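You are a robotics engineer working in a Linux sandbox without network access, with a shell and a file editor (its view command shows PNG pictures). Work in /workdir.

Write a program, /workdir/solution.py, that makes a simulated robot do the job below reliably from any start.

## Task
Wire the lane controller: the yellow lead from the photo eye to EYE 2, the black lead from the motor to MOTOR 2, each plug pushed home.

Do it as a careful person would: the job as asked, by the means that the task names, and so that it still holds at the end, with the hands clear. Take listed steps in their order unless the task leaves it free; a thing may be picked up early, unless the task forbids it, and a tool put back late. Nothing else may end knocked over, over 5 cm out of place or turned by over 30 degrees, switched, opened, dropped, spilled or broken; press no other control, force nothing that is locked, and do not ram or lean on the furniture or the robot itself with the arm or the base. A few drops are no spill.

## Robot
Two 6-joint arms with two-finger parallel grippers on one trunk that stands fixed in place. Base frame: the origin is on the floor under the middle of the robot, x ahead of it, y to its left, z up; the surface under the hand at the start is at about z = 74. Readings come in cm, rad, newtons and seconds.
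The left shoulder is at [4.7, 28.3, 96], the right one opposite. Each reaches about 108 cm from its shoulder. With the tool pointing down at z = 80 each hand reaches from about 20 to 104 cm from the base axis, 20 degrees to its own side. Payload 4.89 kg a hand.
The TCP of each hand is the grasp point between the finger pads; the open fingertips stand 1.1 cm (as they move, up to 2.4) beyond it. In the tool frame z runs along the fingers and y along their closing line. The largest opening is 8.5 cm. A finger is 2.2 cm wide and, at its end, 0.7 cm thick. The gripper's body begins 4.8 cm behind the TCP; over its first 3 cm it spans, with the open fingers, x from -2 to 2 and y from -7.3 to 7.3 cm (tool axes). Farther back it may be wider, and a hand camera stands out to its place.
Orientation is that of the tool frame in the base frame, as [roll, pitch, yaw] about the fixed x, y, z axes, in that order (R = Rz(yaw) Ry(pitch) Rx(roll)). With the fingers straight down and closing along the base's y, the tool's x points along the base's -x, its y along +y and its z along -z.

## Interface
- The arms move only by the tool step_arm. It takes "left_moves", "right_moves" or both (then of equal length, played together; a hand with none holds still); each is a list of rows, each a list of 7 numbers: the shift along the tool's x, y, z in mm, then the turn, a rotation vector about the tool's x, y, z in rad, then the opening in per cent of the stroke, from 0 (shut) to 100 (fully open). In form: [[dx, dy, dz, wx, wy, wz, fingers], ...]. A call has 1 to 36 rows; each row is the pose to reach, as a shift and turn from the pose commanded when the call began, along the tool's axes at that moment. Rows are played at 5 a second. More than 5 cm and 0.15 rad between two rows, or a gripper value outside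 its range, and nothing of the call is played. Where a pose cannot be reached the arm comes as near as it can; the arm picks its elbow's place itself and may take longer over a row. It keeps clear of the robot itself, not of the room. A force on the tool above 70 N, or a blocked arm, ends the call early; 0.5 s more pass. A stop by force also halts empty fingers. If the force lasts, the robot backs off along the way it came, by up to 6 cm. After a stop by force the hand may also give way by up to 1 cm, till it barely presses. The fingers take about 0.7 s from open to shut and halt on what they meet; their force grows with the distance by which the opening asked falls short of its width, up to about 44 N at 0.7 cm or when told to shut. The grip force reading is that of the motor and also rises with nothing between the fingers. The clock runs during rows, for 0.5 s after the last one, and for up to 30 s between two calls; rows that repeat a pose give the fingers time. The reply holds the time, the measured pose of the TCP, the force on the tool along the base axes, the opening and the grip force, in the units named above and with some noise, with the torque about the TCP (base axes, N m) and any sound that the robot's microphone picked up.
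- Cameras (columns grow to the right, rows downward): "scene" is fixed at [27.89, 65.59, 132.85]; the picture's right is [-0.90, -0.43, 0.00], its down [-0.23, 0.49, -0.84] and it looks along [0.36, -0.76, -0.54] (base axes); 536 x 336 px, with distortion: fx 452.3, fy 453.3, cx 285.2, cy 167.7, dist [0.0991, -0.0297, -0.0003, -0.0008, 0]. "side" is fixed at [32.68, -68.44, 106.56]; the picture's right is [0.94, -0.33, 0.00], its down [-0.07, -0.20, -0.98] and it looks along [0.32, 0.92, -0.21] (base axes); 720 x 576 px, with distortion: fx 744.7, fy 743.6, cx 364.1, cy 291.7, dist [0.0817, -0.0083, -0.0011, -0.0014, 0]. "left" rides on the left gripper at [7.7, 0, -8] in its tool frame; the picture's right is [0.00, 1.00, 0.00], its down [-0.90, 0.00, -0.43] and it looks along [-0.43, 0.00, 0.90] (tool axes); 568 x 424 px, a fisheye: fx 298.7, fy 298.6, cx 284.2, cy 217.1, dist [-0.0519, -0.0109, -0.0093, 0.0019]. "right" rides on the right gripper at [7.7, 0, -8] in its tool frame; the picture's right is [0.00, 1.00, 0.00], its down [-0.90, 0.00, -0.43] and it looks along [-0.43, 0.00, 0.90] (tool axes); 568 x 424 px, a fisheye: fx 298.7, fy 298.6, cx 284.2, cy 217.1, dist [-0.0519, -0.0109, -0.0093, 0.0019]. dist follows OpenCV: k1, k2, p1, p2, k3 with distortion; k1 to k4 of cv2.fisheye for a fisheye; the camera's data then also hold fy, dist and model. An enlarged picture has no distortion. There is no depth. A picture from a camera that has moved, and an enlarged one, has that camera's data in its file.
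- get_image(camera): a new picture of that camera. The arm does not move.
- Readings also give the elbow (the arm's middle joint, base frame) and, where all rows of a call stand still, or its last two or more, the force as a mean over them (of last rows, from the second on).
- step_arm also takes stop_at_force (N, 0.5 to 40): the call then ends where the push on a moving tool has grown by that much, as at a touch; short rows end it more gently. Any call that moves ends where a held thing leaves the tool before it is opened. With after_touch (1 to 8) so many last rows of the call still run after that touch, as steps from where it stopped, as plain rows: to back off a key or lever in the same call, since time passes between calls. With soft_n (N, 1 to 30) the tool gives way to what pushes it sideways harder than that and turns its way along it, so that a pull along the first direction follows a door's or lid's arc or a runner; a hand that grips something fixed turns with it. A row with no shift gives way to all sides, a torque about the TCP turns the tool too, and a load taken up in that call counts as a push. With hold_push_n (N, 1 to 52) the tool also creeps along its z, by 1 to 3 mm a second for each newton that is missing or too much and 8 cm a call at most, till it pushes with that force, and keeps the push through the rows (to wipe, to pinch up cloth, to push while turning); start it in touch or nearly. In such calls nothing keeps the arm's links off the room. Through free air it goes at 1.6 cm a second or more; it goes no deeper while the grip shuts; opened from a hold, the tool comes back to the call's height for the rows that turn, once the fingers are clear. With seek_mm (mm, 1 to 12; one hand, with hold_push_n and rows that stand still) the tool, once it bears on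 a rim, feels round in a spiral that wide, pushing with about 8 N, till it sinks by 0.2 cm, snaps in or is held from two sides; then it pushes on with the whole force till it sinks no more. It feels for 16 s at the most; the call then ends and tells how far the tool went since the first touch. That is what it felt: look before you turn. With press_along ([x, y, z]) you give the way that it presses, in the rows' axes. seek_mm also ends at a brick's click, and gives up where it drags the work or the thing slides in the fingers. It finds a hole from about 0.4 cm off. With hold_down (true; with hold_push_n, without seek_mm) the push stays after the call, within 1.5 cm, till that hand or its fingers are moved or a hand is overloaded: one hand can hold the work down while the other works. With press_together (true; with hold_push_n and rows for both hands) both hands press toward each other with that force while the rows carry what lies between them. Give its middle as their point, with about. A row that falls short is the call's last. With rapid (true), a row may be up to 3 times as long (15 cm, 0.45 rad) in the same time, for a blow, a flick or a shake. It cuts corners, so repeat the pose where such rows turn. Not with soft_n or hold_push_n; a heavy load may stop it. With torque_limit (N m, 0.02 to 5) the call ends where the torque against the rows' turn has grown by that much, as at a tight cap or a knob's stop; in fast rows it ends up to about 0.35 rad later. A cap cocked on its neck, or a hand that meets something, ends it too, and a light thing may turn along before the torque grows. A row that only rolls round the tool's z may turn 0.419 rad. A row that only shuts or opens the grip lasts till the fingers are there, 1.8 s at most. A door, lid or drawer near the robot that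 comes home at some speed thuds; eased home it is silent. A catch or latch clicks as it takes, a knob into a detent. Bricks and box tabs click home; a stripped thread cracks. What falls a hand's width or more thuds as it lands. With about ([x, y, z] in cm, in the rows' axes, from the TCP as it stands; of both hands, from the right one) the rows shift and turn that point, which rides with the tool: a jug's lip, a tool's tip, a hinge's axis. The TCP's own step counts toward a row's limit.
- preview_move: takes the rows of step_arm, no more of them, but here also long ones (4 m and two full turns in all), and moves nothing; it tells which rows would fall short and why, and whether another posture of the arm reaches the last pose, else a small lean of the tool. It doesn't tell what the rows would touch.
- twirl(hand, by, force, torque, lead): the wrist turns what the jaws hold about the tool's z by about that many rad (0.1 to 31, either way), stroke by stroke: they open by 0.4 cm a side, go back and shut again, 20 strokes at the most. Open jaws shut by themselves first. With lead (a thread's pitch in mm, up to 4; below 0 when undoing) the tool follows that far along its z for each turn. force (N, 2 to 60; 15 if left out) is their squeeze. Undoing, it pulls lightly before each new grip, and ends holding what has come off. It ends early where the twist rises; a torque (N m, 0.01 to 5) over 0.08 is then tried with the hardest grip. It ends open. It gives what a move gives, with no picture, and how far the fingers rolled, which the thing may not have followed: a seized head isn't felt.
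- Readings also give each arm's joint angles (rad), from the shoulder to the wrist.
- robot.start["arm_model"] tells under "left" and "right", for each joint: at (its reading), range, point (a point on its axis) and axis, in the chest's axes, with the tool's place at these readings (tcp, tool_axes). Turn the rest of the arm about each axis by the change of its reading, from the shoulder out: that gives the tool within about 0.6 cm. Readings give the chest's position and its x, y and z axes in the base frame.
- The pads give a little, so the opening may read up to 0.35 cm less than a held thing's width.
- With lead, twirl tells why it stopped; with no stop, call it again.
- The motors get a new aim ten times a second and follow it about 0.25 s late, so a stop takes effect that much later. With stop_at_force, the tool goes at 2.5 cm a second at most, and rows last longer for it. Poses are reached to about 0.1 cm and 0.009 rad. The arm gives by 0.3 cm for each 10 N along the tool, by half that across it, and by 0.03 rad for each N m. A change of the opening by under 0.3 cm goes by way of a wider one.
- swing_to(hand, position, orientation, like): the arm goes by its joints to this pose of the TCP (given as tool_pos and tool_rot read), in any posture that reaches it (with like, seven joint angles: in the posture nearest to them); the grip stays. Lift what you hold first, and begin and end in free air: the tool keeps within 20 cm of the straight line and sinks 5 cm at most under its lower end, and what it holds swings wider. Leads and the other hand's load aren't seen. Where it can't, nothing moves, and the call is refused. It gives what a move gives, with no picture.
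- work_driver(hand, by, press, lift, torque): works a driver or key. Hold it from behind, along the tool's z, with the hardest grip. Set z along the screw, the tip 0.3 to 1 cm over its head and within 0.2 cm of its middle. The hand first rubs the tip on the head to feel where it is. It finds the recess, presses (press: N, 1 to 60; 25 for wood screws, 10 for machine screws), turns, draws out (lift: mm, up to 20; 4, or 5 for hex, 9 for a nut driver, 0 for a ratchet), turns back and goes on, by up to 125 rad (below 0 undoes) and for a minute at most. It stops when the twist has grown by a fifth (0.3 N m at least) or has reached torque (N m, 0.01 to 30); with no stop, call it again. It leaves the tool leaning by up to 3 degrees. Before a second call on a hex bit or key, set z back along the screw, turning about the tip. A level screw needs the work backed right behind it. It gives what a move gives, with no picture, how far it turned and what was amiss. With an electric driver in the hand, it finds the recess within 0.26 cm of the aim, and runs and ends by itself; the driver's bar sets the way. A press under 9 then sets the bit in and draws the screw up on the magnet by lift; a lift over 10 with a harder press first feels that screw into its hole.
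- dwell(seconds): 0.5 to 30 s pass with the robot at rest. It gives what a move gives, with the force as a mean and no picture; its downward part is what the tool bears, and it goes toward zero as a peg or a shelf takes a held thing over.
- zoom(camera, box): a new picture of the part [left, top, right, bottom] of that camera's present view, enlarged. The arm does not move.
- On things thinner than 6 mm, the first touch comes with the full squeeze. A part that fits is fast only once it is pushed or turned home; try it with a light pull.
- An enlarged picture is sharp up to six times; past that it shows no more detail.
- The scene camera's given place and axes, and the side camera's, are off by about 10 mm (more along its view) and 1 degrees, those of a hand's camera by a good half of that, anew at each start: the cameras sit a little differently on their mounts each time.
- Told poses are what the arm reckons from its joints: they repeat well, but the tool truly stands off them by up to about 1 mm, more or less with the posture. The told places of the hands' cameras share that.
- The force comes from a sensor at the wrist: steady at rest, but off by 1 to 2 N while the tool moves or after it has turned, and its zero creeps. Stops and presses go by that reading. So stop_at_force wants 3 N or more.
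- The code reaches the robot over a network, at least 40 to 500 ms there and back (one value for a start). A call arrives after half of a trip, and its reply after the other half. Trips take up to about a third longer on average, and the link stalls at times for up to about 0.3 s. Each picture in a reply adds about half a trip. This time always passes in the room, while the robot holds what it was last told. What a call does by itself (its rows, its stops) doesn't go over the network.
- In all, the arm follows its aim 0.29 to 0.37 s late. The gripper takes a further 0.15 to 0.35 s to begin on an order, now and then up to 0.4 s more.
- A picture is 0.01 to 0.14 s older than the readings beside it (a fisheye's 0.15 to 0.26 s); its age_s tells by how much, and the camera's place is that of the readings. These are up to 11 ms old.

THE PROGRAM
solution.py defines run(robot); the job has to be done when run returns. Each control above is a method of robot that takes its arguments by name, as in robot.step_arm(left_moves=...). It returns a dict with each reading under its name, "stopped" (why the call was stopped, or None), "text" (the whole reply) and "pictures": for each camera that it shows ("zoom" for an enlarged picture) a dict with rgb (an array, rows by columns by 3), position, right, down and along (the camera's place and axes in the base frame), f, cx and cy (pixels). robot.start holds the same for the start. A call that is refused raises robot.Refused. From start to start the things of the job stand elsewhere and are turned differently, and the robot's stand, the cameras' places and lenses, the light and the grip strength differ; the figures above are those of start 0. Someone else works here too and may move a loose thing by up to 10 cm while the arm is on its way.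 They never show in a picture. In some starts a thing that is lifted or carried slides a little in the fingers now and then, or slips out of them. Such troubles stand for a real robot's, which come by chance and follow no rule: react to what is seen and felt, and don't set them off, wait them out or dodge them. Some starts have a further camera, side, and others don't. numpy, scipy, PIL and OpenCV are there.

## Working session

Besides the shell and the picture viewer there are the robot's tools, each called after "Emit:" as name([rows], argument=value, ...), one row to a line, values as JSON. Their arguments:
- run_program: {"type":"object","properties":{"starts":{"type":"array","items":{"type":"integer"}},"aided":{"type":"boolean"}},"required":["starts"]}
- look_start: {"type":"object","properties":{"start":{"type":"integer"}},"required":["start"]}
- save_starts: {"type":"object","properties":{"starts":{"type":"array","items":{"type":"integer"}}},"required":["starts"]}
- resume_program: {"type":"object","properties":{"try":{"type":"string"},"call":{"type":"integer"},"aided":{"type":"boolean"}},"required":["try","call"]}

Start 0 reads:
time: 0.0
left_tool_pos: [57.99, 23.49, 107.27]
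left_tool_rot: [-3.142, 0.0, 3.141]
left_contact_force: [0.0, 0.0, 0.0]
left_torque: [0.0, 0.0, 0.0]
left_width: 8.51
left_gripper_force: 0.1
left_joint angles: [0.096, 0.115, 0.0, 1.628, 1.745, 1.571, 0.096]
left_elbow: [10.8, 40.8, 138.19]
right_tool_pos: [54.24, -14.24, 105.09]
right_tool_rot: [-3.141, 0.0, 3.141]
right_contact_force: [0.0, 0.0, 0.0]
right_torque: [0.0, 0.0, 0.0]
right_width: 8.51
right_gripper_force: 0.0
right_joint angles: [0.279, 0.138, 0.0, 1.66, 1.798, 1.571, 0.279]
right_elbow: [11.4, -39.71, 138.09]
chest position: [0.01, -0.02, 95.99]
chest axes: [[1.0, 0.0, 0.0], [0.0, 1.0, 0.0], [0.0, 0.0, 1.0]]
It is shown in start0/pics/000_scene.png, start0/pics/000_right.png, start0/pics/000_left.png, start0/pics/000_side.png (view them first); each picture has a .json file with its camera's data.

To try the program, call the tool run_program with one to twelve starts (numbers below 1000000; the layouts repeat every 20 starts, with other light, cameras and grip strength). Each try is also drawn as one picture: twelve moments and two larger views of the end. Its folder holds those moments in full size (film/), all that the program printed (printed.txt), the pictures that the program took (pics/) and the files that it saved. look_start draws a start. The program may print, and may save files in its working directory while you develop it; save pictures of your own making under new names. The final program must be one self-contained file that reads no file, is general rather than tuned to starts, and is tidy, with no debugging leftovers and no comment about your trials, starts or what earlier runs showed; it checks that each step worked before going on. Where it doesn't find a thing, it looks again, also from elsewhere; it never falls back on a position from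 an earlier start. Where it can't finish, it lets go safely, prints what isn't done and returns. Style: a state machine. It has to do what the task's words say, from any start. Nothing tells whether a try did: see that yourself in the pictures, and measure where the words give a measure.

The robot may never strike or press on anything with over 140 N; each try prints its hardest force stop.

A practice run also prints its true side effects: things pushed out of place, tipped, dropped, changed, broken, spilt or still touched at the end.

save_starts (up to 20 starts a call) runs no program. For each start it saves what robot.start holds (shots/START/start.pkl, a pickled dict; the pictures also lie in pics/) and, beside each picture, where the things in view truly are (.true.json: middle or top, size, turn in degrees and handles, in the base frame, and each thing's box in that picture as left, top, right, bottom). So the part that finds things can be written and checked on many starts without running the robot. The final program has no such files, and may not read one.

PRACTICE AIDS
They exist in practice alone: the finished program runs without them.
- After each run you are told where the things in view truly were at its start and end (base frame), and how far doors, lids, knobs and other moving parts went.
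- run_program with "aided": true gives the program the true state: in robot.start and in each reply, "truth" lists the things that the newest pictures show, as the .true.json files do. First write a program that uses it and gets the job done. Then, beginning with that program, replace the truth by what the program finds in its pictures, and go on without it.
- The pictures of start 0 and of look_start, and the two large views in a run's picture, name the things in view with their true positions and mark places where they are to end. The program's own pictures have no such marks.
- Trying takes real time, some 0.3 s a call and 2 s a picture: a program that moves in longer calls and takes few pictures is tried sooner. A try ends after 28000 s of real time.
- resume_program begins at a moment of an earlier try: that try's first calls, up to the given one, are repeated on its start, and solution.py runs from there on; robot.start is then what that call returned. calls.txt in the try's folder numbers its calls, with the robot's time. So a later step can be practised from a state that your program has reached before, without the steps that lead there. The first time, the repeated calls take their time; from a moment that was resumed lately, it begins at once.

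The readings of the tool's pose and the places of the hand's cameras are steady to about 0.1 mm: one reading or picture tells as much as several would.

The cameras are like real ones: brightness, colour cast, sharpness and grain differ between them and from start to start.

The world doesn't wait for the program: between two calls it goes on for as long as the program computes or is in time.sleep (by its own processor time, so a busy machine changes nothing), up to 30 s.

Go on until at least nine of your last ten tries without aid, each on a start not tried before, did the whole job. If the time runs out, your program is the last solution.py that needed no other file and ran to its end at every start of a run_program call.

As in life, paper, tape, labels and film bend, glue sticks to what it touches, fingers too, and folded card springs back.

```bash
cd /workdir; ls -laR . | head -50; for f in start0/pics/*.json; do echo $f; cat $f; echo; done; nproc; free -g; python3 -V; pip list 2>/dev/null
```

```text
.:
total 16
drwxr-xr-x  4 agent agent 4096 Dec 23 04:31 .
drwxr-xr-x 22 root  root  4096 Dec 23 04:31 ..
drwxr-xr-x  2 agent agent 4096 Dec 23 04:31 pics
drwxr-xr-x  3 agent agent 4096 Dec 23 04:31 start0

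./pics:
total 8
drwxr-xr-x 2 agent agent 4096 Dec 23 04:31 .
drwxr-xr-x 4 agent agent 4096 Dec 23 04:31 ..

./start0:
total 12
drwxr-xr-x 3 agent agent 4096 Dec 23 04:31 .
drwxr-xr-x 4 agent agent 4096 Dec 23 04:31 ..
drwxr-xr-x 2 agent agent 4096 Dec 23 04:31 pics

./start0/pics:
total 1428
drwxr-xr-x 2 agent agent   4096 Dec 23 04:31 .
drwxr-xr-x 3 agent agent   4096 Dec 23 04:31 ..
-rw-r--r-- 1 agent agent    273 Jan  1  1970 000_left.json
-rw-r--r-- 1 agent agent 348064 Jan  1  1970 000_left.png
-rw-r--r-- 1 agent agent    273 Jan  1  1970 000_right.json
-rw-r--r-- 1 agent agent 286247 Jan  1  1970 000_right.png
-rw-r--r-- 1 agent agent    277 Jan  1  1970 000_scene.json
-rw-r--r-- 1 agent agent 230408 Jan  1  1970 000_scene.png
-rw-r--r-- 1 agent agent    275 Jan  1  1970 000_side.json
-rw-r--r-- 1 agent agent 565943 Jan  1  1970 000_side.png
start0/pics/000_left.json
{"position": [50.41, 23.44, 115.35], "right": [0.0006, 1.0, -0.0011], "down": [0.9021, -0.0001, 0.4315], "along": [0.4315, -0.0012, -0.9021], "f": 298.7, "cx": 284.2, "cy": 217.1, "fy": 298.6, "dist": [-0.0519, -0.0109, -0.0093, 0.0019], "model": "fisheye", "age_s": 0.184}
start0/pics/000_right.json
{"position": [46.68, -14.19, 113.01], "right": [0.001, 1.0, -0.0004], "down": [0.9025, -0.0008, 0.4308], "along": [0.4308, -0.0008, -0.9025], "f": 298.7, "cx": 284.2, "cy": 217.1, "fy": 298.6, "dist": [-0.0519, -0.0109, -0.0093, 0.0019], "model": "fisheye", "age_s": 0.168}
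start0/pics/000_scene.json
{"position": [27.89, 65.59, 132.85], "right": [-0.9023, -0.4312, 0.0], "down": [-0.2322, 0.4858, -0.8427], "along": [0.3634, -0.7603, -0.5384], "f": 452.3, "cx": 285.2, "cy": 167.7, "fy": 453.3, "dist": [0.0991, -0.0297, -0.0003, -0.0008, 0], "model": "radial", "age_s": 0.085}
start0/pics/000_side.json
{"position": [32.68, -68.44, 106.56], "right": [0.9438, -0.3306, 0.0], "down": [-0.07, -0.1998, -0.9773], "along": [0.3231, 0.9224, -0.2117], "f": 744.7, "cx": 364.1, "cy": 291.7, "fy": 743.6, "dist": [0.0817, -0.0083, -0.0011, -0.0014, 0], "model": "radial", "age_s": 0.098}
2
               total        used        free      shared  buff/cache   available
Mem:               3           0           3           0           0           3
Swap:              0           0           0
Python 3.13.15
```

View /workdir/start0/pics/000_scene.png

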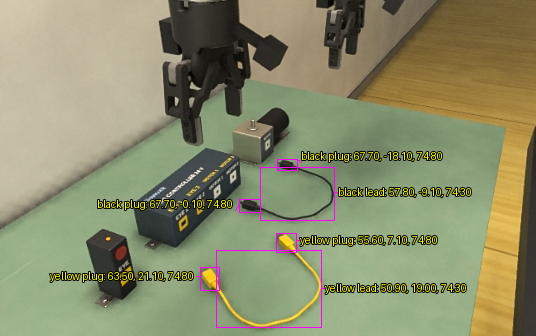

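View /workdir/start0/pics/000_right.png

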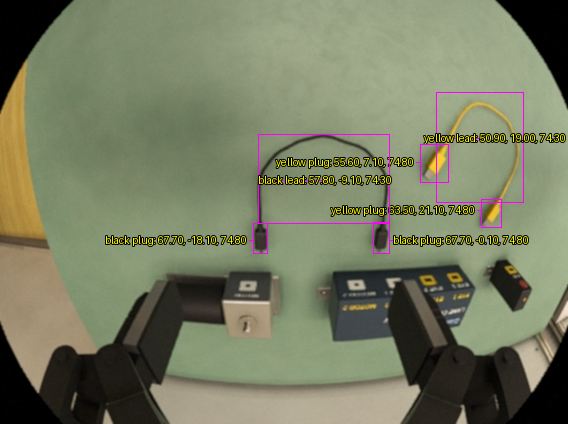

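View /workdir/start0/pics/000_left.png

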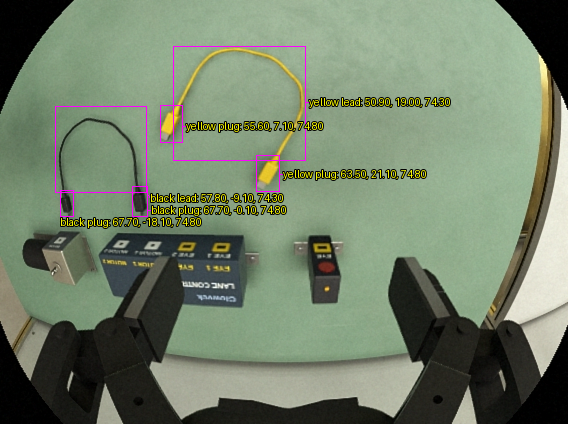

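View /workdir/start0/pics/000_side.png

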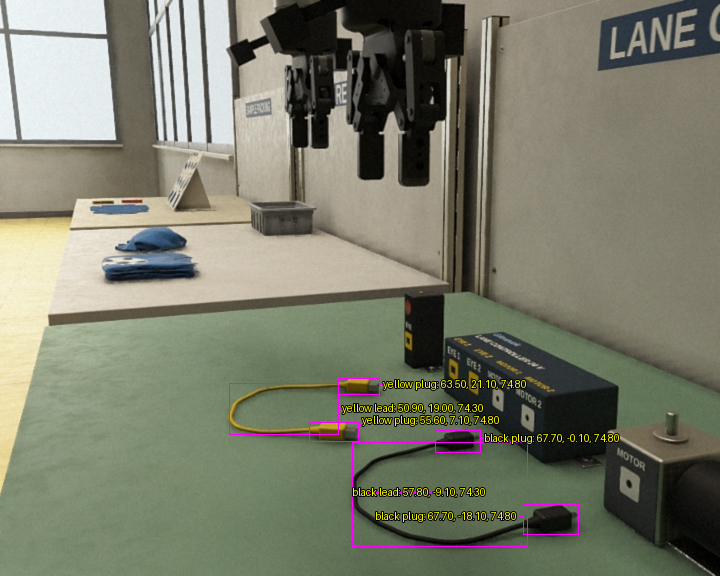

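Emit:
save_starts(starts=[0,1,2,3,4,5,6,7,8,9,10,11,12,13,14,15,16,17,18,19])

```text
shots/0: start.pkl, pics/000_scene.true.json, pics/000_right.true.json, pics/000_left.true.json, pics/000_side.true.json
shots/1: start.pkl, pics/000_scene.true.json, pics/000_right.true.json, pics/000_left.true.json, pics/000_side.true.json
shots/2: start.pkl, pics/000_scene.true.json, pics/000_right.true.json, pics/000_left.true.json, pics/000_side.true.json
shots/3: start.pkl, pics/000_scene.true.json, pics/000_right.true.json, pics/000_left.true.json, pics/000_side.true.json
shots/4: start.pkl, pics/000_scene.true.json, pics/000_right.true.json, pics/000_left.true.json, pics/000_side.true.json
shots/5: start.pkl, pics/000_scene.true.json, pics/000_right.true.json, pics/000_left.true.json, pics/000_side.true.json
shots/6: start.pkl, pics/000_scene.true.json, pics/000_right.true.json, pics/000_left.true.json, pics/000_side.true.json
shots/7: start.pkl, pics/000_scene.true.json, pics/000_right.true.json, pics/000_left.true.json, pics/000_side.true.json
shots/8: start.pkl, pics/000_scene.true.json, pics/000_right.true.json, pics/000_left.true.json, pics/000_side.true.json
shots/9: start.pkl, pics/000_scene.true.json, pics/000_right.true.json, pics/000_left.true.json, pics/000_side.true.json
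shots/10: start.pkl, pics/000_scene.true.json, pics/000_right.true.json, pics/000_left.true.json, pics/000_side.true.json
shots/11: start.pkl, pics/000_scene.true.json, pics/000_right.true.json, pics/000_left.true.json, pics/000_side.true.json
shots/12: start.pkl, pics/000_scene.true.json, pics/000_right.true.json, pics/000_left.true.json, pics/000_side.true.json
shots/13: start.pkl, pics/000_scene.true.json, pics/000_right.true.json, pics/000_left.true.json, pics/000_side.true.json
shots/14: start.pkl, pics/000_scene.true.json, pics/000_right.true.json, pics/000_left.true.json, pics/000_side.true.json
shots/15: start.pkl, pics/000_scene.true.json, pics/000_right.true.json, pics/000_left.true.json, pics/000_side.true.json
shots/16: start.pkl, pics/000_scene.true.json, pics/000_right.true.json, pics/000_left.true.json, pics/000_side.true.json
shots/17: start.pkl, pics/000_scene.true.json, pics/000_right.true.json, pics/000_left.true.json, pics/000_side.true.json
shots/18: start.pkl, pics/000_scene.true.json, pics/000_right.true.json, pics/000_left.true.json, pics/000_side.true.json
shots/19: start.pkl, pics/000_scene.true.json, pics/000_right.true.json, pics/000_left.true.json, pics/000_side.true.json
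```

```bash
cd /workdir; ls shots/0 shots/0/pics; cat shots/0/pics/000_left.true.json; echo; cat shots/0/pics/000_scene.true.json; python3 -c "
import pickle
d=pickle.load(open('shots/0/start.pkl','rb'))
for k,v in d.items():
    if k=='pictures':
        for c,p in v.items(): print(c,{a:(b if a!='rgb' else b.shape) for a,b in p.items()})
    else: print(k,':',v)
import numpy,scipy,cv2,PIL
print(numpy.__version__,scipy.__version__,cv2.__version__,PIL.__version__)
"
```

```text
shots/0:
pics
start.pkl

shots/0/pics:
000_left.json
000_left.png
000_left.true.json
000_right.json
000_right.png
000_right.true.json
000_scene.json
000_scene.png
000_scene.true.json
000_side.json
000_side.png
000_side.true.json
{"time_s": 0.0, "things": [{"name": "yellow lead", "centre": [50.9, 19.0, 74.3], "corners": [[45.9, 14.0, 74.2], [53.4, 8.4, 74.8], [61.3, 22.3, 74.8], [51.4, 25.6, 74.2]], "top_z": 74.8, "box": [173, 46, 305, 160]}, {"name": "yellow plug", "centre": [63.5, 21.1, 74.8], "size": [1.8, 1.6, 5.5], "yaw": -119.0, "tilt": 90, "foot_top_z": [74.0, 75.6], "box": [256, 155, 279, 191]}, {"name": "yellow plug", "centre": [55.6, 7.1, 74.8], "size": [1.8, 1.6, 5.5], "yaw": -119.0, "tilt": 90, "foot_top_z": [74.0, 75.6], "box": [160, 105, 182, 142]}, {"name": "black lead", "centre": [57.8, -9.1, 74.3], "corners": [[55.3, -2.9, 74.2], [55.5, -15.7, 74.2], [65.3, -18.1, 74.8], [65.3, -0.1, 74.8]], "top_z": 74.8, "box": [55, 106, 146, 192]}, {"name": "black plug", "centre": [67.7, -18.1, 74.8], "size": [1.8, 1.6, 5.2], "yaw": -90.0, "tilt": 90, "foot_top_z": [74.0, 75.6], "box": [60, 190, 73, 216]}, {"name": "black plug", "centre": [67.7, -0.1, 74.8], "size": [1.8, 1.6, 5.2], "yaw": -90.0, "tilt": 90, "foot_top_z": [74.0, 75.6], "box": [132, 186, 147, 216]}]}
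{"time_s": 0.0, "things": [{"name": "yellow lead", "centre": [50.9, 19.0, 74.3], "corners": [[45.9, 14.0, 74.2], [53.4, 8.4, 74.8], [61.3, 22.3, 74.8], [51.4, 25.6, 74.2]], "top_z": 74.8, "box": [216, 250, 321, 327]}, {"name": "yellow plug", "centre": [63.5, 21.1, 74.8], "size": [1.8, 1.6, 5.5], "yaw": -119.0, "tilt": 90, "foot_top_z": [74.0, 75.6], "box": [200, 267, 219, 290]}, {"name": "yellow plug", "centre": [55.6, 7.1, 74.8], "size": [1.8, 1.6, 5.5], "yaw": -119.0, "tilt": 90, "foot_top_z": [74.0, 75.6], "box": [276, 233, 296, 252]}, {"name": "black lead", "centre": [57.8, -9.1, 74.3], "corners": [[55.3, -2.9, 74.2], [55.5, -15.7, 74.2], [65.3, -18.1, 74.8], [65.3, -0.1, 74.8]], "top_z": 74.8, "box": [260, 167, 334, 220]}, {"name": "black plug", "centre": [67.7, -18.1, 74.8], "size": [1.8, 1.6, 5.2], "yaw": -90.0, "tilt": 90, "foot_top_z": [74.0, 75.6], "box": [277, 159, 297, 170]}, {"name": "black plug", "centre": [67.7, -0.1, 74.8], "size": [1.8, 1.6, 5.2], "yaw": -90.0, "tilt": 90, "foot_top_z": [74.0, 75.6], "box": [239, 199, 260, 212]}]}stopped : None
text : time: 0.0
left_tool_pos: [57.99, 23.49, 107.27]
left_tool_rot: [-3.142, 0.0, 3.141]
left_contact_force: [0.0, 0.0, 0.0]
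left_torque: [0.0, 0.0, 0.0]
left_width: 8.51
left_gripper_force: 0.1
left_joint angles: [0.096, 0.115, 0.0, 1.628, 1.745, 1.571, 0.096]
left_elbow: [10.8, 40.8, 138.19]
right_tool_pos: [54.24, -14.24, 105.09]
right_tool_rot: [-3.141, 0.0, 3.141]
right_contact_force: [0.0, 0.0, 0.0]
right_torque: [0.0, 0.0, 0.0]
right_width: 8.51
right_gripper_force: 0.0
right_joint angles: [0.279, 0.138, 0.0, 1.66, 1.798, 1.571, 0.279]
right_elbow: [11.4, -39.71, 138.09]
chest position: [0.01, -0.02, 95.99]
chest axes: [[1.0, 0.0, 0.0], [0.0, 1.0, 0.0], [0.0, 0.0, 1.0]]
time : 0.0
left_tool_pos : [57.99, 23.49, 107.27]
left_tool_rot : [-3.142, 0.0, 3.141]
left_contact_force : [0.0, 0.0, 0.0]
left_torque : [0.0, 0.0, 0.0]
left_width : 8.51
left_gripper_force : 0.1
left_joint angles : [0.096, 0.115, 0.0, 1.628, 1.745, 1.571, 0.096]
left_elbow : [10.8, 40.8, 138.19]
right_tool_pos : [54.24, -14.24, 105.09]
right_tool_rot : [-3.141, 0.0, 3.141]
right_contact_force : [0.0, 0.0, 0.0]
right_torque : [0.0, 0.0, 0.0]
right_width : 8.51
right_gripper_force : 0.0
right_joint angles : [0.279, 0.138, 0.0, 1.66, 1.798, 1.571, 0.279]
right_elbow : [11.4, -39.71, 138.09]
chest position : [0.01, -0.02, 95.99]
chest axes : [[1.0, 0.0, 0.0], [0.0, 1.0, 0.0], [0.0, 0.0, 1.0]]
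scene {'position': array([ 27.89,  65.59, 132.85]), 'right': array([-0.9023, -0.4312,  0.    ]), 'down': array([-0.2322,  0.4858, -0.8427]), 'along': array([ 0.3634, -0.7603, -0.5384]), 'f': 452.3, 'cx': 285.2, 'cy': 167.7, 'fy': 453.3, 'dist': array([ 0.0991, -0.0297, -0.0003, -0.0008,  0.    ]), 'model': 'radial', 'age_s': 0.085, 'rgb': (336, 536, 3)}
right {'position': array([ 46.68, -14.19, 113.01]), 'right': array([ 1.e-03,  1.e+00, -4.e-04]), 'down': array([ 9.025e-01, -8.000e-04,  4.308e-01]), 'along': array([ 4.308e-01, -8.000e-04, -9.025e-01]), 'f': 298.7, 'cx': 284.2, 'cy': 217.1, 'fy': 298.6, 'dist': array([-0.0519, -0.0109, -0.0093,  0.0019]), 'model': 'fisheye', 'age_s': 0.168, 'rgb': (424, 568, 3)}
left {'position': array([ 50.41,  23.44, 115.35]), 'right': array([ 6.0e-04,  1.0e+00, -1.1e-03]), 'down': array([ 9.021e-01, -1.000e-04,  4.315e-01]), 'along': array([ 0.4315, -0.0012, -0.9021]), 'f': 298.7, 'cx': 284.2, 'cy': 217.1, 'fy': 298.6, 'dist': array([-0.0519, -0.0109, -0.0093,  0.0019]), 'model': 'fisheye', 'age_s': 0.184, 'rgb': (424, 568, 3)}
side {'position': array([ 32.68, -68.44, 106.56]), 'right': array([ 0.9438, -0.3306,  0.    ]), 'down': array([-0.07  , -0.1998, -0.9773]), 'along': array([ 0.3231,  0.9224, -0.2117]), 'f': 744.7, 'cx': 364.1, 'cy': 291.7, 'fy': 743.6, 'dist': array([ 0.0817, -0.0083, -0.0011, -0.0014,  0.    ]), 'model': 'radial', 'age_s': 0.098, 'rgb': (576, 720, 3)}
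arm_model : {'left': {'at': [0.09669, 0.11572, 0.0, 1.62822, 1.74481, 1.57027, 0.09669], 'range': [[-2.96706, 2.96706], [-1.65806, 1.95477], [0.0, 0.0], [0.03491, 2.86234], [-1.15192, 4.76475], [-2.96706, 2.96706], [-3.05433, 3.05433]], 'point': [[6.0, 42.0, 0.0], [4.67, 28.26, 0.0], [4.67, 28.26, 0.0], [10.82, 40.83, 42.22], [49.25, 37.11, 35.46], [48.03, 24.46, 35.46], [57.99, 23.49, 25.47]], 'axis': [[0.0, 0.0, -1.0], [0.0965, 0.9953, 0.0], [0.0, 0.0, 0.0], [0.0965, 0.9953, 0.0], [-0.0965, -0.9953, 0.0], [0.9953, -0.0965, 0.0009], [-0.0008, 0.0006, 1.0]], 'slides': [False, False, False, False, False, False, False], 'tcp': [58.0, 23.49, 11.27], 'tool_axes': [[-1.0, -0.0001, -0.0008], [-0.0001, 1.0, -0.0006], [0.0008, -0.0006, -1.0]]}, 'right': {'at': [0.27943, 0.13753, 0.0, 1.65963, 1.79717, 1.57115, 0.27978], 'range': [[-2.96706, 2.96706], [-1.65806, 1.95477], [0.0, 0.0], [0.03491, 2.86234], [-1.15192, 4.76475], [-2.96706, 2.96706], [-3.05433, 3.05433]], 'point': [[6.0, -42.0, 0.0], [2.19, -28.74, 0.0], [2.19, -28.74, 0.0], [11.41, -39.72, 42.1], [48.13, -29.19, 33.3], [44.63, -16.98, 33.3], [54.24, -14.23, 23.29]], 'axis': [[0.0, 0.0, 1.0], [-0.2758, 0.9612, 0.0], [0.0, 0.0, 0.0], [-0.2758, 0.9612, 0.0], [0.2758, -0.9612, 0.0], [-0.9612, -0.2758, 0.0002], [-0.0001, -0.0004, -1.0]], 'slides': [False, False, False, False, False, False, False], 'tcp': [54.24, -14.23, 9.09], 'tool_axes': [[-1.0, 0.0004, 0.0001], [0.0004, 1.0, -0.0004], [-0.0001, -0.0004, -1.0]]}}
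2.3.5 1.16.1 4.12.0 12.3.0
```

```bash
cd /workdir; mkdir -p view; cat > montage.py <<'E'
import pickle,numpy as np,cv2,json
for cam in ['left','right','scene']:
  for g in range(0,20,10):
    ims=[]
    for s in range(g,g+10):
        d=pickle.load(open(f'shots/{s}/start.pkl','rb'))
        im=d['pictures'][cam]['rgb'].copy()
        im=cv2.resize(im,(500,374) if cam!='scene' else (500,314),interpolation=cv2.INTER_AREA)
        cv2.putText(im,str(s),(5,25),0,0.8,(255,0,0),2)
        ims.append(im)
    ims+= [np.zeros_like(im)]*2
    M=np.vstack([np.hstack(ims[i:i+4]) for i in range(0,12,4)])
    cv2.imwrite(f'view/m_{cam}_{g}.png',M[...,::-1])
for s in range(20):
    d=pickle.load(open(f'shots/{s}/start.pkl','rb'))
    T={}
    for c in d['pictures']:
        for t in json.load(open(f'shots/{s}/pics/000_{c}.true.json'))['things']:
            T[(t['name'],tuple(t['centre']))]=t
    print(s,d['left_tool_pos'],d['right_tool_pos'],d['chest position'],{c:(p['rgb'].shape[:2],p['f'],p['model']) for c,p in d['pictures'].items()})
    for k,t in T.items():
        if 'plug' in k[0] or 'lead' not in k[0]: print('    ',k,t.get('size'),t.get('yaw'),t.get('tilt'),t.get('foot_top_z'))
E
python3 montage.py
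```

```text
0 [57.99, 23.49, 107.27] [54.24, -14.24, 105.09] [0.01, -0.02, 95.99] {'scene': ((336, 536), 452.3, 'radial'), 'right': ((424, 568), 298.7, 'fisheye'), 'left': ((424, 568), 298.7, 'fisheye'), 'side': ((576, 720), 744.7, 'radial')}
     ('yellow plug', (63.5, 21.1, 74.8)) [1.8, 1.6, 5.5] -119.0 90 [74.0, 75.6]
     ('yellow plug', (55.6, 7.1, 74.8)) [1.8, 1.6, 5.5] -119.0 90 [74.0, 75.6]
     ('black plug', (67.7, -18.1, 74.8)) [1.8, 1.6, 5.2] -90.0 90 [74.0, 75.6]
     ('black plug', (67.7, -0.1, 74.8)) [1.8, 1.6, 5.2] -90.0 90 [74.0, 75.6]
1 [65.3, 36.69, 106.4] [58.81, -17.25, 109.91] [-0.01, -0.01, 95.99] {'scene': ((336, 536), 452.3, 'radial'), 'right': ((424, 568), 298.7, 'fisheye'), 'left': ((424, 568), 298.7, 'fisheye'), 'side': ((576, 720), 746.7, 'radial')}
     ('yellow plug', (63.9, 24.3, 74.8)) [1.8, 1.6, 5.5] -75.0 90 [74.0, 75.6]
     ('yellow plug', (68.0, 8.8, 74.8)) [1.8, 1.6, 5.5] -75.0 90 [74.0, 75.6]
     ('black plug', (68.5, -13.3, 74.8)) [1.8, 1.6, 5.2] -61.0 90 [74.0, 75.6]
     ('black plug', (59.9, 2.4, 74.8)) [1.8, 1.6, 5.2] -61.0 90 [74.0, 75.6]
2 [60.47, 30.93, 106.58] [62.0, -27.35, 109.79] [-0.02, -0.01, 96.0] {'scene': ((336, 536), 449.0, 'radial'), 'right': ((424, 568), 298.7, 'fisheye'), 'left': ((424, 568), 298.7, 'fisheye'), 'side': ((576, 720), 761.1, 'radial')}
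     ('yellow plug', (74.1, 18.3, 74.8)) [1.8, 1.6, 5.5] -106.0 90 [74.0, 75.6]
     ('yellow plug', (69.8, 2.9, 74.8)) [1.8, 1.6, 5.5] -106.0 90 [74.0, 75.6]
     ('black plug', (85.1, -18.1, 74.8)) [1.8, 1.6, 5.2] -66.0 90 [74.0, 75.6]
     ('black plug', (77.8, -1.6, 74.8)) [1.8, 1.6, 5.2] -66.0 90 [74.0, 75.6]
3 [56.28, 24.2, 101.55] [60.17, -25.71, 104.93] [-0.02, -0.02, 96.01] {'scene': ((336, 536), 452.3, 'radial'), 'right': ((424, 568), 298.7, 'fisheye'), 'left': ((424, 568), 298.7, 'fisheye'), 'side': ((576, 720), 702.6, 'radial')}
     ('yellow plug', (65.6, 23.0, 74.8)) [1.8, 1.6, 5.5] -90.0 90 [74.0, 75.6]
     ('yellow plug', (65.7, 7.0, 74.8)) [1.8, 1.6, 5.5] -90.0 90 [74.0, 75.6]
     ('black plug', (75.0, -18.1, 74.8)) [1.8, 1.6, 5.2] -77.0 90 [74.0, 75.6]
     ('black plug', (71.0, -0.5, 74.8)) [1.8, 1.6, 5.2] -77.0 90 [74.0, 75.6]
4 [66.11, 35.15, 111.0] [53.76, -15.83, 111.12] [0.01, -0.01, 95.99] {'scene': ((336, 536), 452.0, 'radial'), 'right': ((424, 568), 298.7, 'fisheye'), 'left': ((424, 568), 298.7, 'fisheye'), 'side': ((576, 720), 754.8, 'radial')}
     ('yellow plug', (63.0, 31.6, 74.8)) [1.8, 1.6, 5.5] -96.0 90 [74.0, 75.6]
     ('yellow plug', (61.3, 15.7, 74.8)) [1.8, 1.6, 5.5] -96.0 90 [74.0, 75.6]
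     ('black plug', (70.2, -7.8, 74.8)) [1.8, 1.6, 5.2] -59.0 90 [74.0, 75.6]
     ('black plug', (61.0, 7.7, 74.8)) [1.8, 1.6, 5.2] -59.0 90 [74.0, 75.6]
5 [60.75, 24.68, 102.69] [66.79, -34.22, 101.95] [0.01, 0.01, 96.02] {'scene': ((336, 536), 447.3, 'radial'), 'right': ((424, 568), 298.7, 'fisheye'), 'left': ((424, 568), 298.7, 'fisheye'), 'side': ((576, 720), 765.4, 'radial')}
     ('yellow plug', (68.0, 18.1, 74.8)) [1.8, 1.6, 5.5] -85.0 90 [74.0, 75.6]
     ('yellow plug', (69.4, 2.2, 74.8)) [1.8, 1.6, 5.5] -85.0 90 [74.0, 75.6]
     ('black plug', (73.7, -25.7, 74.8)) [1.8, 1.6, 5.2] -82.0 90 [74.0, 75.6]
     ('black plug', (71.2, -7.9, 74.8)) [1.8, 1.6, 5.2] -82.0 90 [74.0, 75.6]
6 [70.03, 37.68, 104.57] [60.67, -25.68, 107.23] [0.01, -0.01, 96.01] {'scene': ((336, 536), 432.1, 'radial'), 'right': ((424, 568), 298.7, 'fisheye'), 'left': ((424, 568), 298.7, 'fisheye'), 'side': ((576, 720), 712.6, 'radial')}
     ('yellow plug', (68.4, 22.4, 74.8)) [1.8, 1.6, 5.5] -96.0 90 [74.0, 75.6]
     ('yellow plug', (66.7, 6.5, 74.8)) [1.8, 1.6, 5.5] -96.0 90 [74.0, 75.6]
     ('black plug', (64.8, -13.7, 74.8)) [1.8, 1.6, 5.2] -67.0 90 [74.0, 75.6]
     ('black plug', (57.9, 2.9, 74.8)) [1.8, 1.6, 5.2] -67.0 90 [74.0, 75.6]
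7 [61.43, 21.91, 108.17] [65.89, -37.31, 107.01] [-0.01, -0.0, 96.0] {'scene': ((336, 536), 452.3, 'radial'), 'right': ((424, 568), 298.7, 'fisheye'), 'left': ((424, 568), 298.7, 'fisheye'), 'side': ((576, 720), 732.1, 'radial')}
     ('yellow plug', (57.3, 8.2, 74.8)) [1.8, 1.6, 5.5] -89.0 90 [74.0, 75.6]
     ('yellow plug', (57.7, -7.9, 74.8)) [1.8, 1.6, 5.5] -89.0 89 [74.0, 75.7]
     ('black plug', (60.6, -21.4, 74.8)) [1.8, 1.6, 5.2] -99.0 90 [74.0, 75.6]
     ('black plug', (63.4, -3.6, 74.8)) [1.8, 1.6, 5.2] -99.0 90 [74.0, 75.6]
8 [50.77, 23.75, 107.34] [65.05, -32.34, 105.8] [-0.01, -0.02, 96.01] {'scene': ((336, 536), 452.3, 'radial'), 'right': ((424, 568), 298.7, 'fisheye'), 'left': ((424, 568), 298.7, 'fisheye'), 'side': ((576, 720), 757.1, 'radial')}
     ('yellow plug', (76.6, 18.2, 74.8)) [1.8, 1.6, 5.5] -118.0 90 [74.0, 75.6]
     ('yellow plug', (69.1, 4.0, 74.8)) [1.8, 1.6, 5.5] -118.0 90 [74.0, 75.6]
     ('black plug', (71.9, -24.0, 74.8)) [1.8, 1.6, 5.2] -52.0 90 [74.0, 75.6]
     ('black plug', (60.8, -9.8, 74.8)) [1.8, 1.6, 5.2] -52.0 90 [74.0, 75.6]
9 [52.93, 18.48, 109.03] [65.51, -22.68, 103.23] [0.0, -0.01, 95.98] {'scene': ((336, 536), 383.4, 'radial'), 'right': ((424, 568), 298.7, 'fisheye'), 'left': ((424, 568), 298.7, 'fisheye'), 'side': ((576, 720), 765.4, 'radial')}
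     ('yellow plug', (70.4, 18.6, 74.8)) [1.8, 1.6, 5.5] -68.0 90 [74.0, 75.6]
     ('yellow plug', (76.5, 3.8, 74.8)) [1.8, 1.6, 5.5] -68.0 90 [74.0, 75.6]
     ('black plug', (69.9, -23.0, 74.8)) [1.8, 1.6, 5.2] -105.0 90 [74.0, 75.6]
     ('black plug', (74.4, -5.6, 74.8)) [1.8, 1.6, 5.2] -105.0 90 [74.0, 75.6]
10 [64.42, 29.54, 110.33] [64.92, -20.8, 106.06] [-0.01, -0.0, 96.0] {'scene': ((336, 536), 420.3, 'radial'), 'right': ((424, 568), 298.7, 'fisheye'), 'left': ((424, 568), 298.7, 'fisheye'), 'side': ((576, 720), 765.4, 'radial')}
     ('yellow plug', (57.6, 24.5, 74.8)) [1.8, 1.6, 5.5] -77.0 90 [74.0, 75.6]
     ('yellow plug', (61.3, 8.9, 74.8)) [1.8, 1.6, 5.5] -77.0 90 [74.0, 75.6]
     ('black plug', (67.1, -18.0, 74.8)) [1.8, 1.6, 5.2] -77.0 90 [74.0, 75.6]
     ('black plug', (63.1, -0.5, 74.8)) [1.8, 1.6, 5.2] -77.0 90 [74.0, 75.6]
11 [68.38, 31.49, 107.37] [69.31, -24.36, 100.75] [-0.01, 0.0, 96.0] {'scene': ((336, 536), 427.7, 'radial'), 'right': ((424, 568), 298.7, 'fisheye'), 'left': ((424, 568), 298.7, 'fisheye'), 'side': ((576, 720), 765.4, 'radial')}
     ('yellow plug', (62.4, 21.4, 74.8)) [1.8, 1.6, 5.5] -55.0 90 [74.0, 75.6]
     ('yellow plug', (71.3, 8.3, 74.9)) [1.8, 1.6, 5.5] -55.0 88 [73.9, 75.8]
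     ('black plug', (68.5, -14.7, 74.8)) [1.8, 1.6, 5.2] -105.0 90 [74.0, 75.6]
     ('black plug', (73.0, 2.6, 74.8)) [1.8, 1.6, 5.2] -104.0 90 [74.0, 75.6]
12 [62.27, 20.34, 102.77] [51.58, -21.99, 105.8] [-0.0, 0.02, 96.01] {'scene': ((336, 536), 452.3, 'radial'), 'right': ((424, 568), 298.7, 'fisheye'), 'left': ((424, 568), 298.7, 'fisheye'), 'side': ((576, 720), 674.1, 'radial')}
     ('yellow plug', (68.2, 20.4, 74.8)) [1.8, 1.6, 5.5] -123.0 90 [74.0, 75.6]
     ('yellow plug', (59.5, 7.0, 74.8)) [1.8, 1.6, 5.5] -123.0 90 [74.0, 75.6]
     ('black plug', (64.2, -27.3, 74.8)) [1.8, 1.6, 5.2] -103.0 90 [74.0, 75.6]
     ('black plug', (68.3, -9.8, 74.8)) [1.8, 1.6, 5.2] -103.0 90 [74.0, 75.6]
13 [65.73, 28.11, 108.96] [63.17, -28.48, 107.04] [-0.01, -0.01, 95.99] {'scene': ((336, 536), 452.3, 'radial'), 'right': ((424, 568), 298.7, 'fisheye'), 'left': ((424, 568), 298.7, 'fisheye'), 'side': ((576, 720), 732.9, 'radial')}
     ('yellow plug', (82.7, 18.3, 74.8)) [1.8, 1.6, 5.5] -105.0 90 [74.0, 75.6]
     ('yellow plug', (78.5, 2.9, 74.8)) [1.8, 1.6, 5.5] -105.0 90 [74.0, 75.6]
     ('black plug', (76.5, -13.2, 74.8)) [1.8, 1.6, 5.2] -65.0 90 [74.0, 75.6]
     ('black plug', (69.0, 3.1, 74.8)) [1.8, 1.6, 5.2] -65.0 90 [74.0, 75.6]
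14 [59.71, 27.67, 108.13] [55.77, -23.99, 105.04] [0.01, 0.01, 95.99] {'scene': ((336, 536), 452.3, 'radial'), 'right': ((424, 568), 298.7, 'fisheye'), 'left': ((424, 568), 298.7, 'fisheye'), 'side': ((576, 720), 634.9, 'radial')}
     ('yellow plug', (57.9, 21.8, 74.8)) [1.8, 1.6, 5.5] -63.0 90 [74.0, 75.6]
     ('yellow plug', (65.1, 7.5, 74.8)) [1.8, 1.6, 5.5] -63.0 90 [74.0, 75.6]
     ('black plug', (64.8, -21.0, 74.8)) [1.8, 1.6, 5.2] -103.0 90 [74.0, 75.6]
     ('black plug', (68.9, -3.5, 74.8)) [1.8, 1.6, 5.2] -103.0 90 [74.0, 75.6]
15 [65.69, 31.96, 110.79] [69.12, -23.12, 101.39] [-0.0, 0.01, 96.0] {'scene': ((336, 536), 449.7, 'radial'), 'right': ((424, 568), 298.7, 'fisheye'), 'left': ((424, 568), 298.7, 'fisheye'), 'side': ((576, 720), 563.9, 'radial')}
     ('yellow plug', (67.0, 20.4, 74.8)) [1.8, 1.6, 5.5] -113.0 90 [74.0, 75.6]
     ('yellow plug', (60.7, 5.7, 74.8)) [1.8, 1.6, 5.5] -113.0 90 [74.0, 75.6]
     ('black plug', (62.9, -17.3, 74.8)) [1.8, 1.6, 5.2] -83.0 90 [74.0, 75.6]
     ('black plug', (60.7, 0.6, 74.8)) [1.8, 1.6, 5.2] -83.0 90 [74.0, 75.6]
16 [55.15, 25.8, 107.15] [67.37, -33.22, 103.2] [-0.01, -0.01, 95.99] {'scene': ((336, 536), 452.3, 'radial'), 'right': ((424, 568), 298.7, 'fisheye'), 'left': ((424, 568), 298.7, 'fisheye'), 'side': ((576, 720), 701.8, 'radial')}
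     ('yellow plug', (70.7, 23.3, 74.8)) [1.8, 1.6, 5.5] -97.0 90 [74.0, 75.6]
     ('yellow plug', (68.7, 7.4, 74.8)) [1.8, 1.6, 5.5] -97.0 90 [74.0, 75.6]
     ('black plug', (61.6, -19.6, 74.8)) [1.8, 1.6, 5.2] -92.0 90 [74.0, 75.6]
     ('black plug', (62.3, -1.6, 74.8)) [1.8, 1.6, 5.2] -92.0 90 [74.0, 75.6]
17 [63.82, 38.14, 103.56] [58.84, -15.71, 109.4] [-0.01, -0.01, 96.01] {'scene': ((336, 536), 452.3, 'radial'), 'right': ((424, 568), 298.7, 'fisheye'), 'left': ((424, 568), 298.7, 'fisheye'), 'side': ((576, 720), 713.9, 'radial')}
     ('yellow plug', (61.4, 21.4, 74.8)) [1.8, 1.6, 5.5] -112.0 90 [74.0, 75.6]
     ('yellow plug', (55.5, 6.5, 74.8)) [1.8, 1.6, 5.5] -112.0 90 [74.0, 75.6]
     ('black plug', (61.6, -15.9, 74.8)) [1.8, 1.6, 5.2] -103.0 90 [74.0, 75.6]
     ('black plug', (65.7, 1.6, 74.8)) [1.8, 1.6, 5.2] -103.0 90 [74.0, 75.6]
18 [61.14, 28.16, 105.01] [53.42, -16.99, 109.53] [-0.01, -0.01, 96.02] {'scene': ((336, 536), 452.3, 'radial'), 'right': ((424, 568), 298.7, 'fisheye'), 'left': ((424, 568), 298.7, 'fisheye'), 'side': ((576, 720), 680.5, 'radial')}
     ('yellow plug', (76.4, 29.9, 74.8)) [1.8, 1.6, 5.5] -119.0 90 [74.0, 75.6]
     ('yellow plug', (68.6, 15.9, 74.8)) [1.8, 1.6, 5.5] -119.0 90 [74.0, 75.6]
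     ('black plug', (73.8, -16.4, 74.8)) [1.8, 1.6, 5.2] -69.0 90 [74.0, 75.6]
     ('black plug', (67.3, 0.4, 74.8)) [1.8, 1.6, 5.2] -69.0 90 [74.0, 75.6]
19 [52.51, 19.58, 103.93] [54.09, -25.35, 110.11] [0.0, 0.0, 96.0] {'scene': ((336, 536), 452.3, 'radial'), 'right': ((424, 568), 298.7, 'fisheye'), 'left': ((424, 568), 298.7, 'fisheye'), 'side': ((576, 720), 745.5, 'radial')}
     ('yellow plug', (60.8, 13.1, 74.8)) [1.8, 1.6, 5.5] -122.0 90 [74.0, 75.6]
     ('yellow plug', (52.3, -0.5, 74.8)) [1.8, 1.6, 5.5] -122.0 90 [74.0, 75.6]
     ('black plug', (61.4, -30.8, 74.8)) [1.8, 1.6, 5.2] -108.0 90 [74.0, 75.6]
     ('black plug', (67.0, -13.7, 74.8)) [1.8, 1.6, 5.2] -108.0 90 [74.0, 75.6]
```

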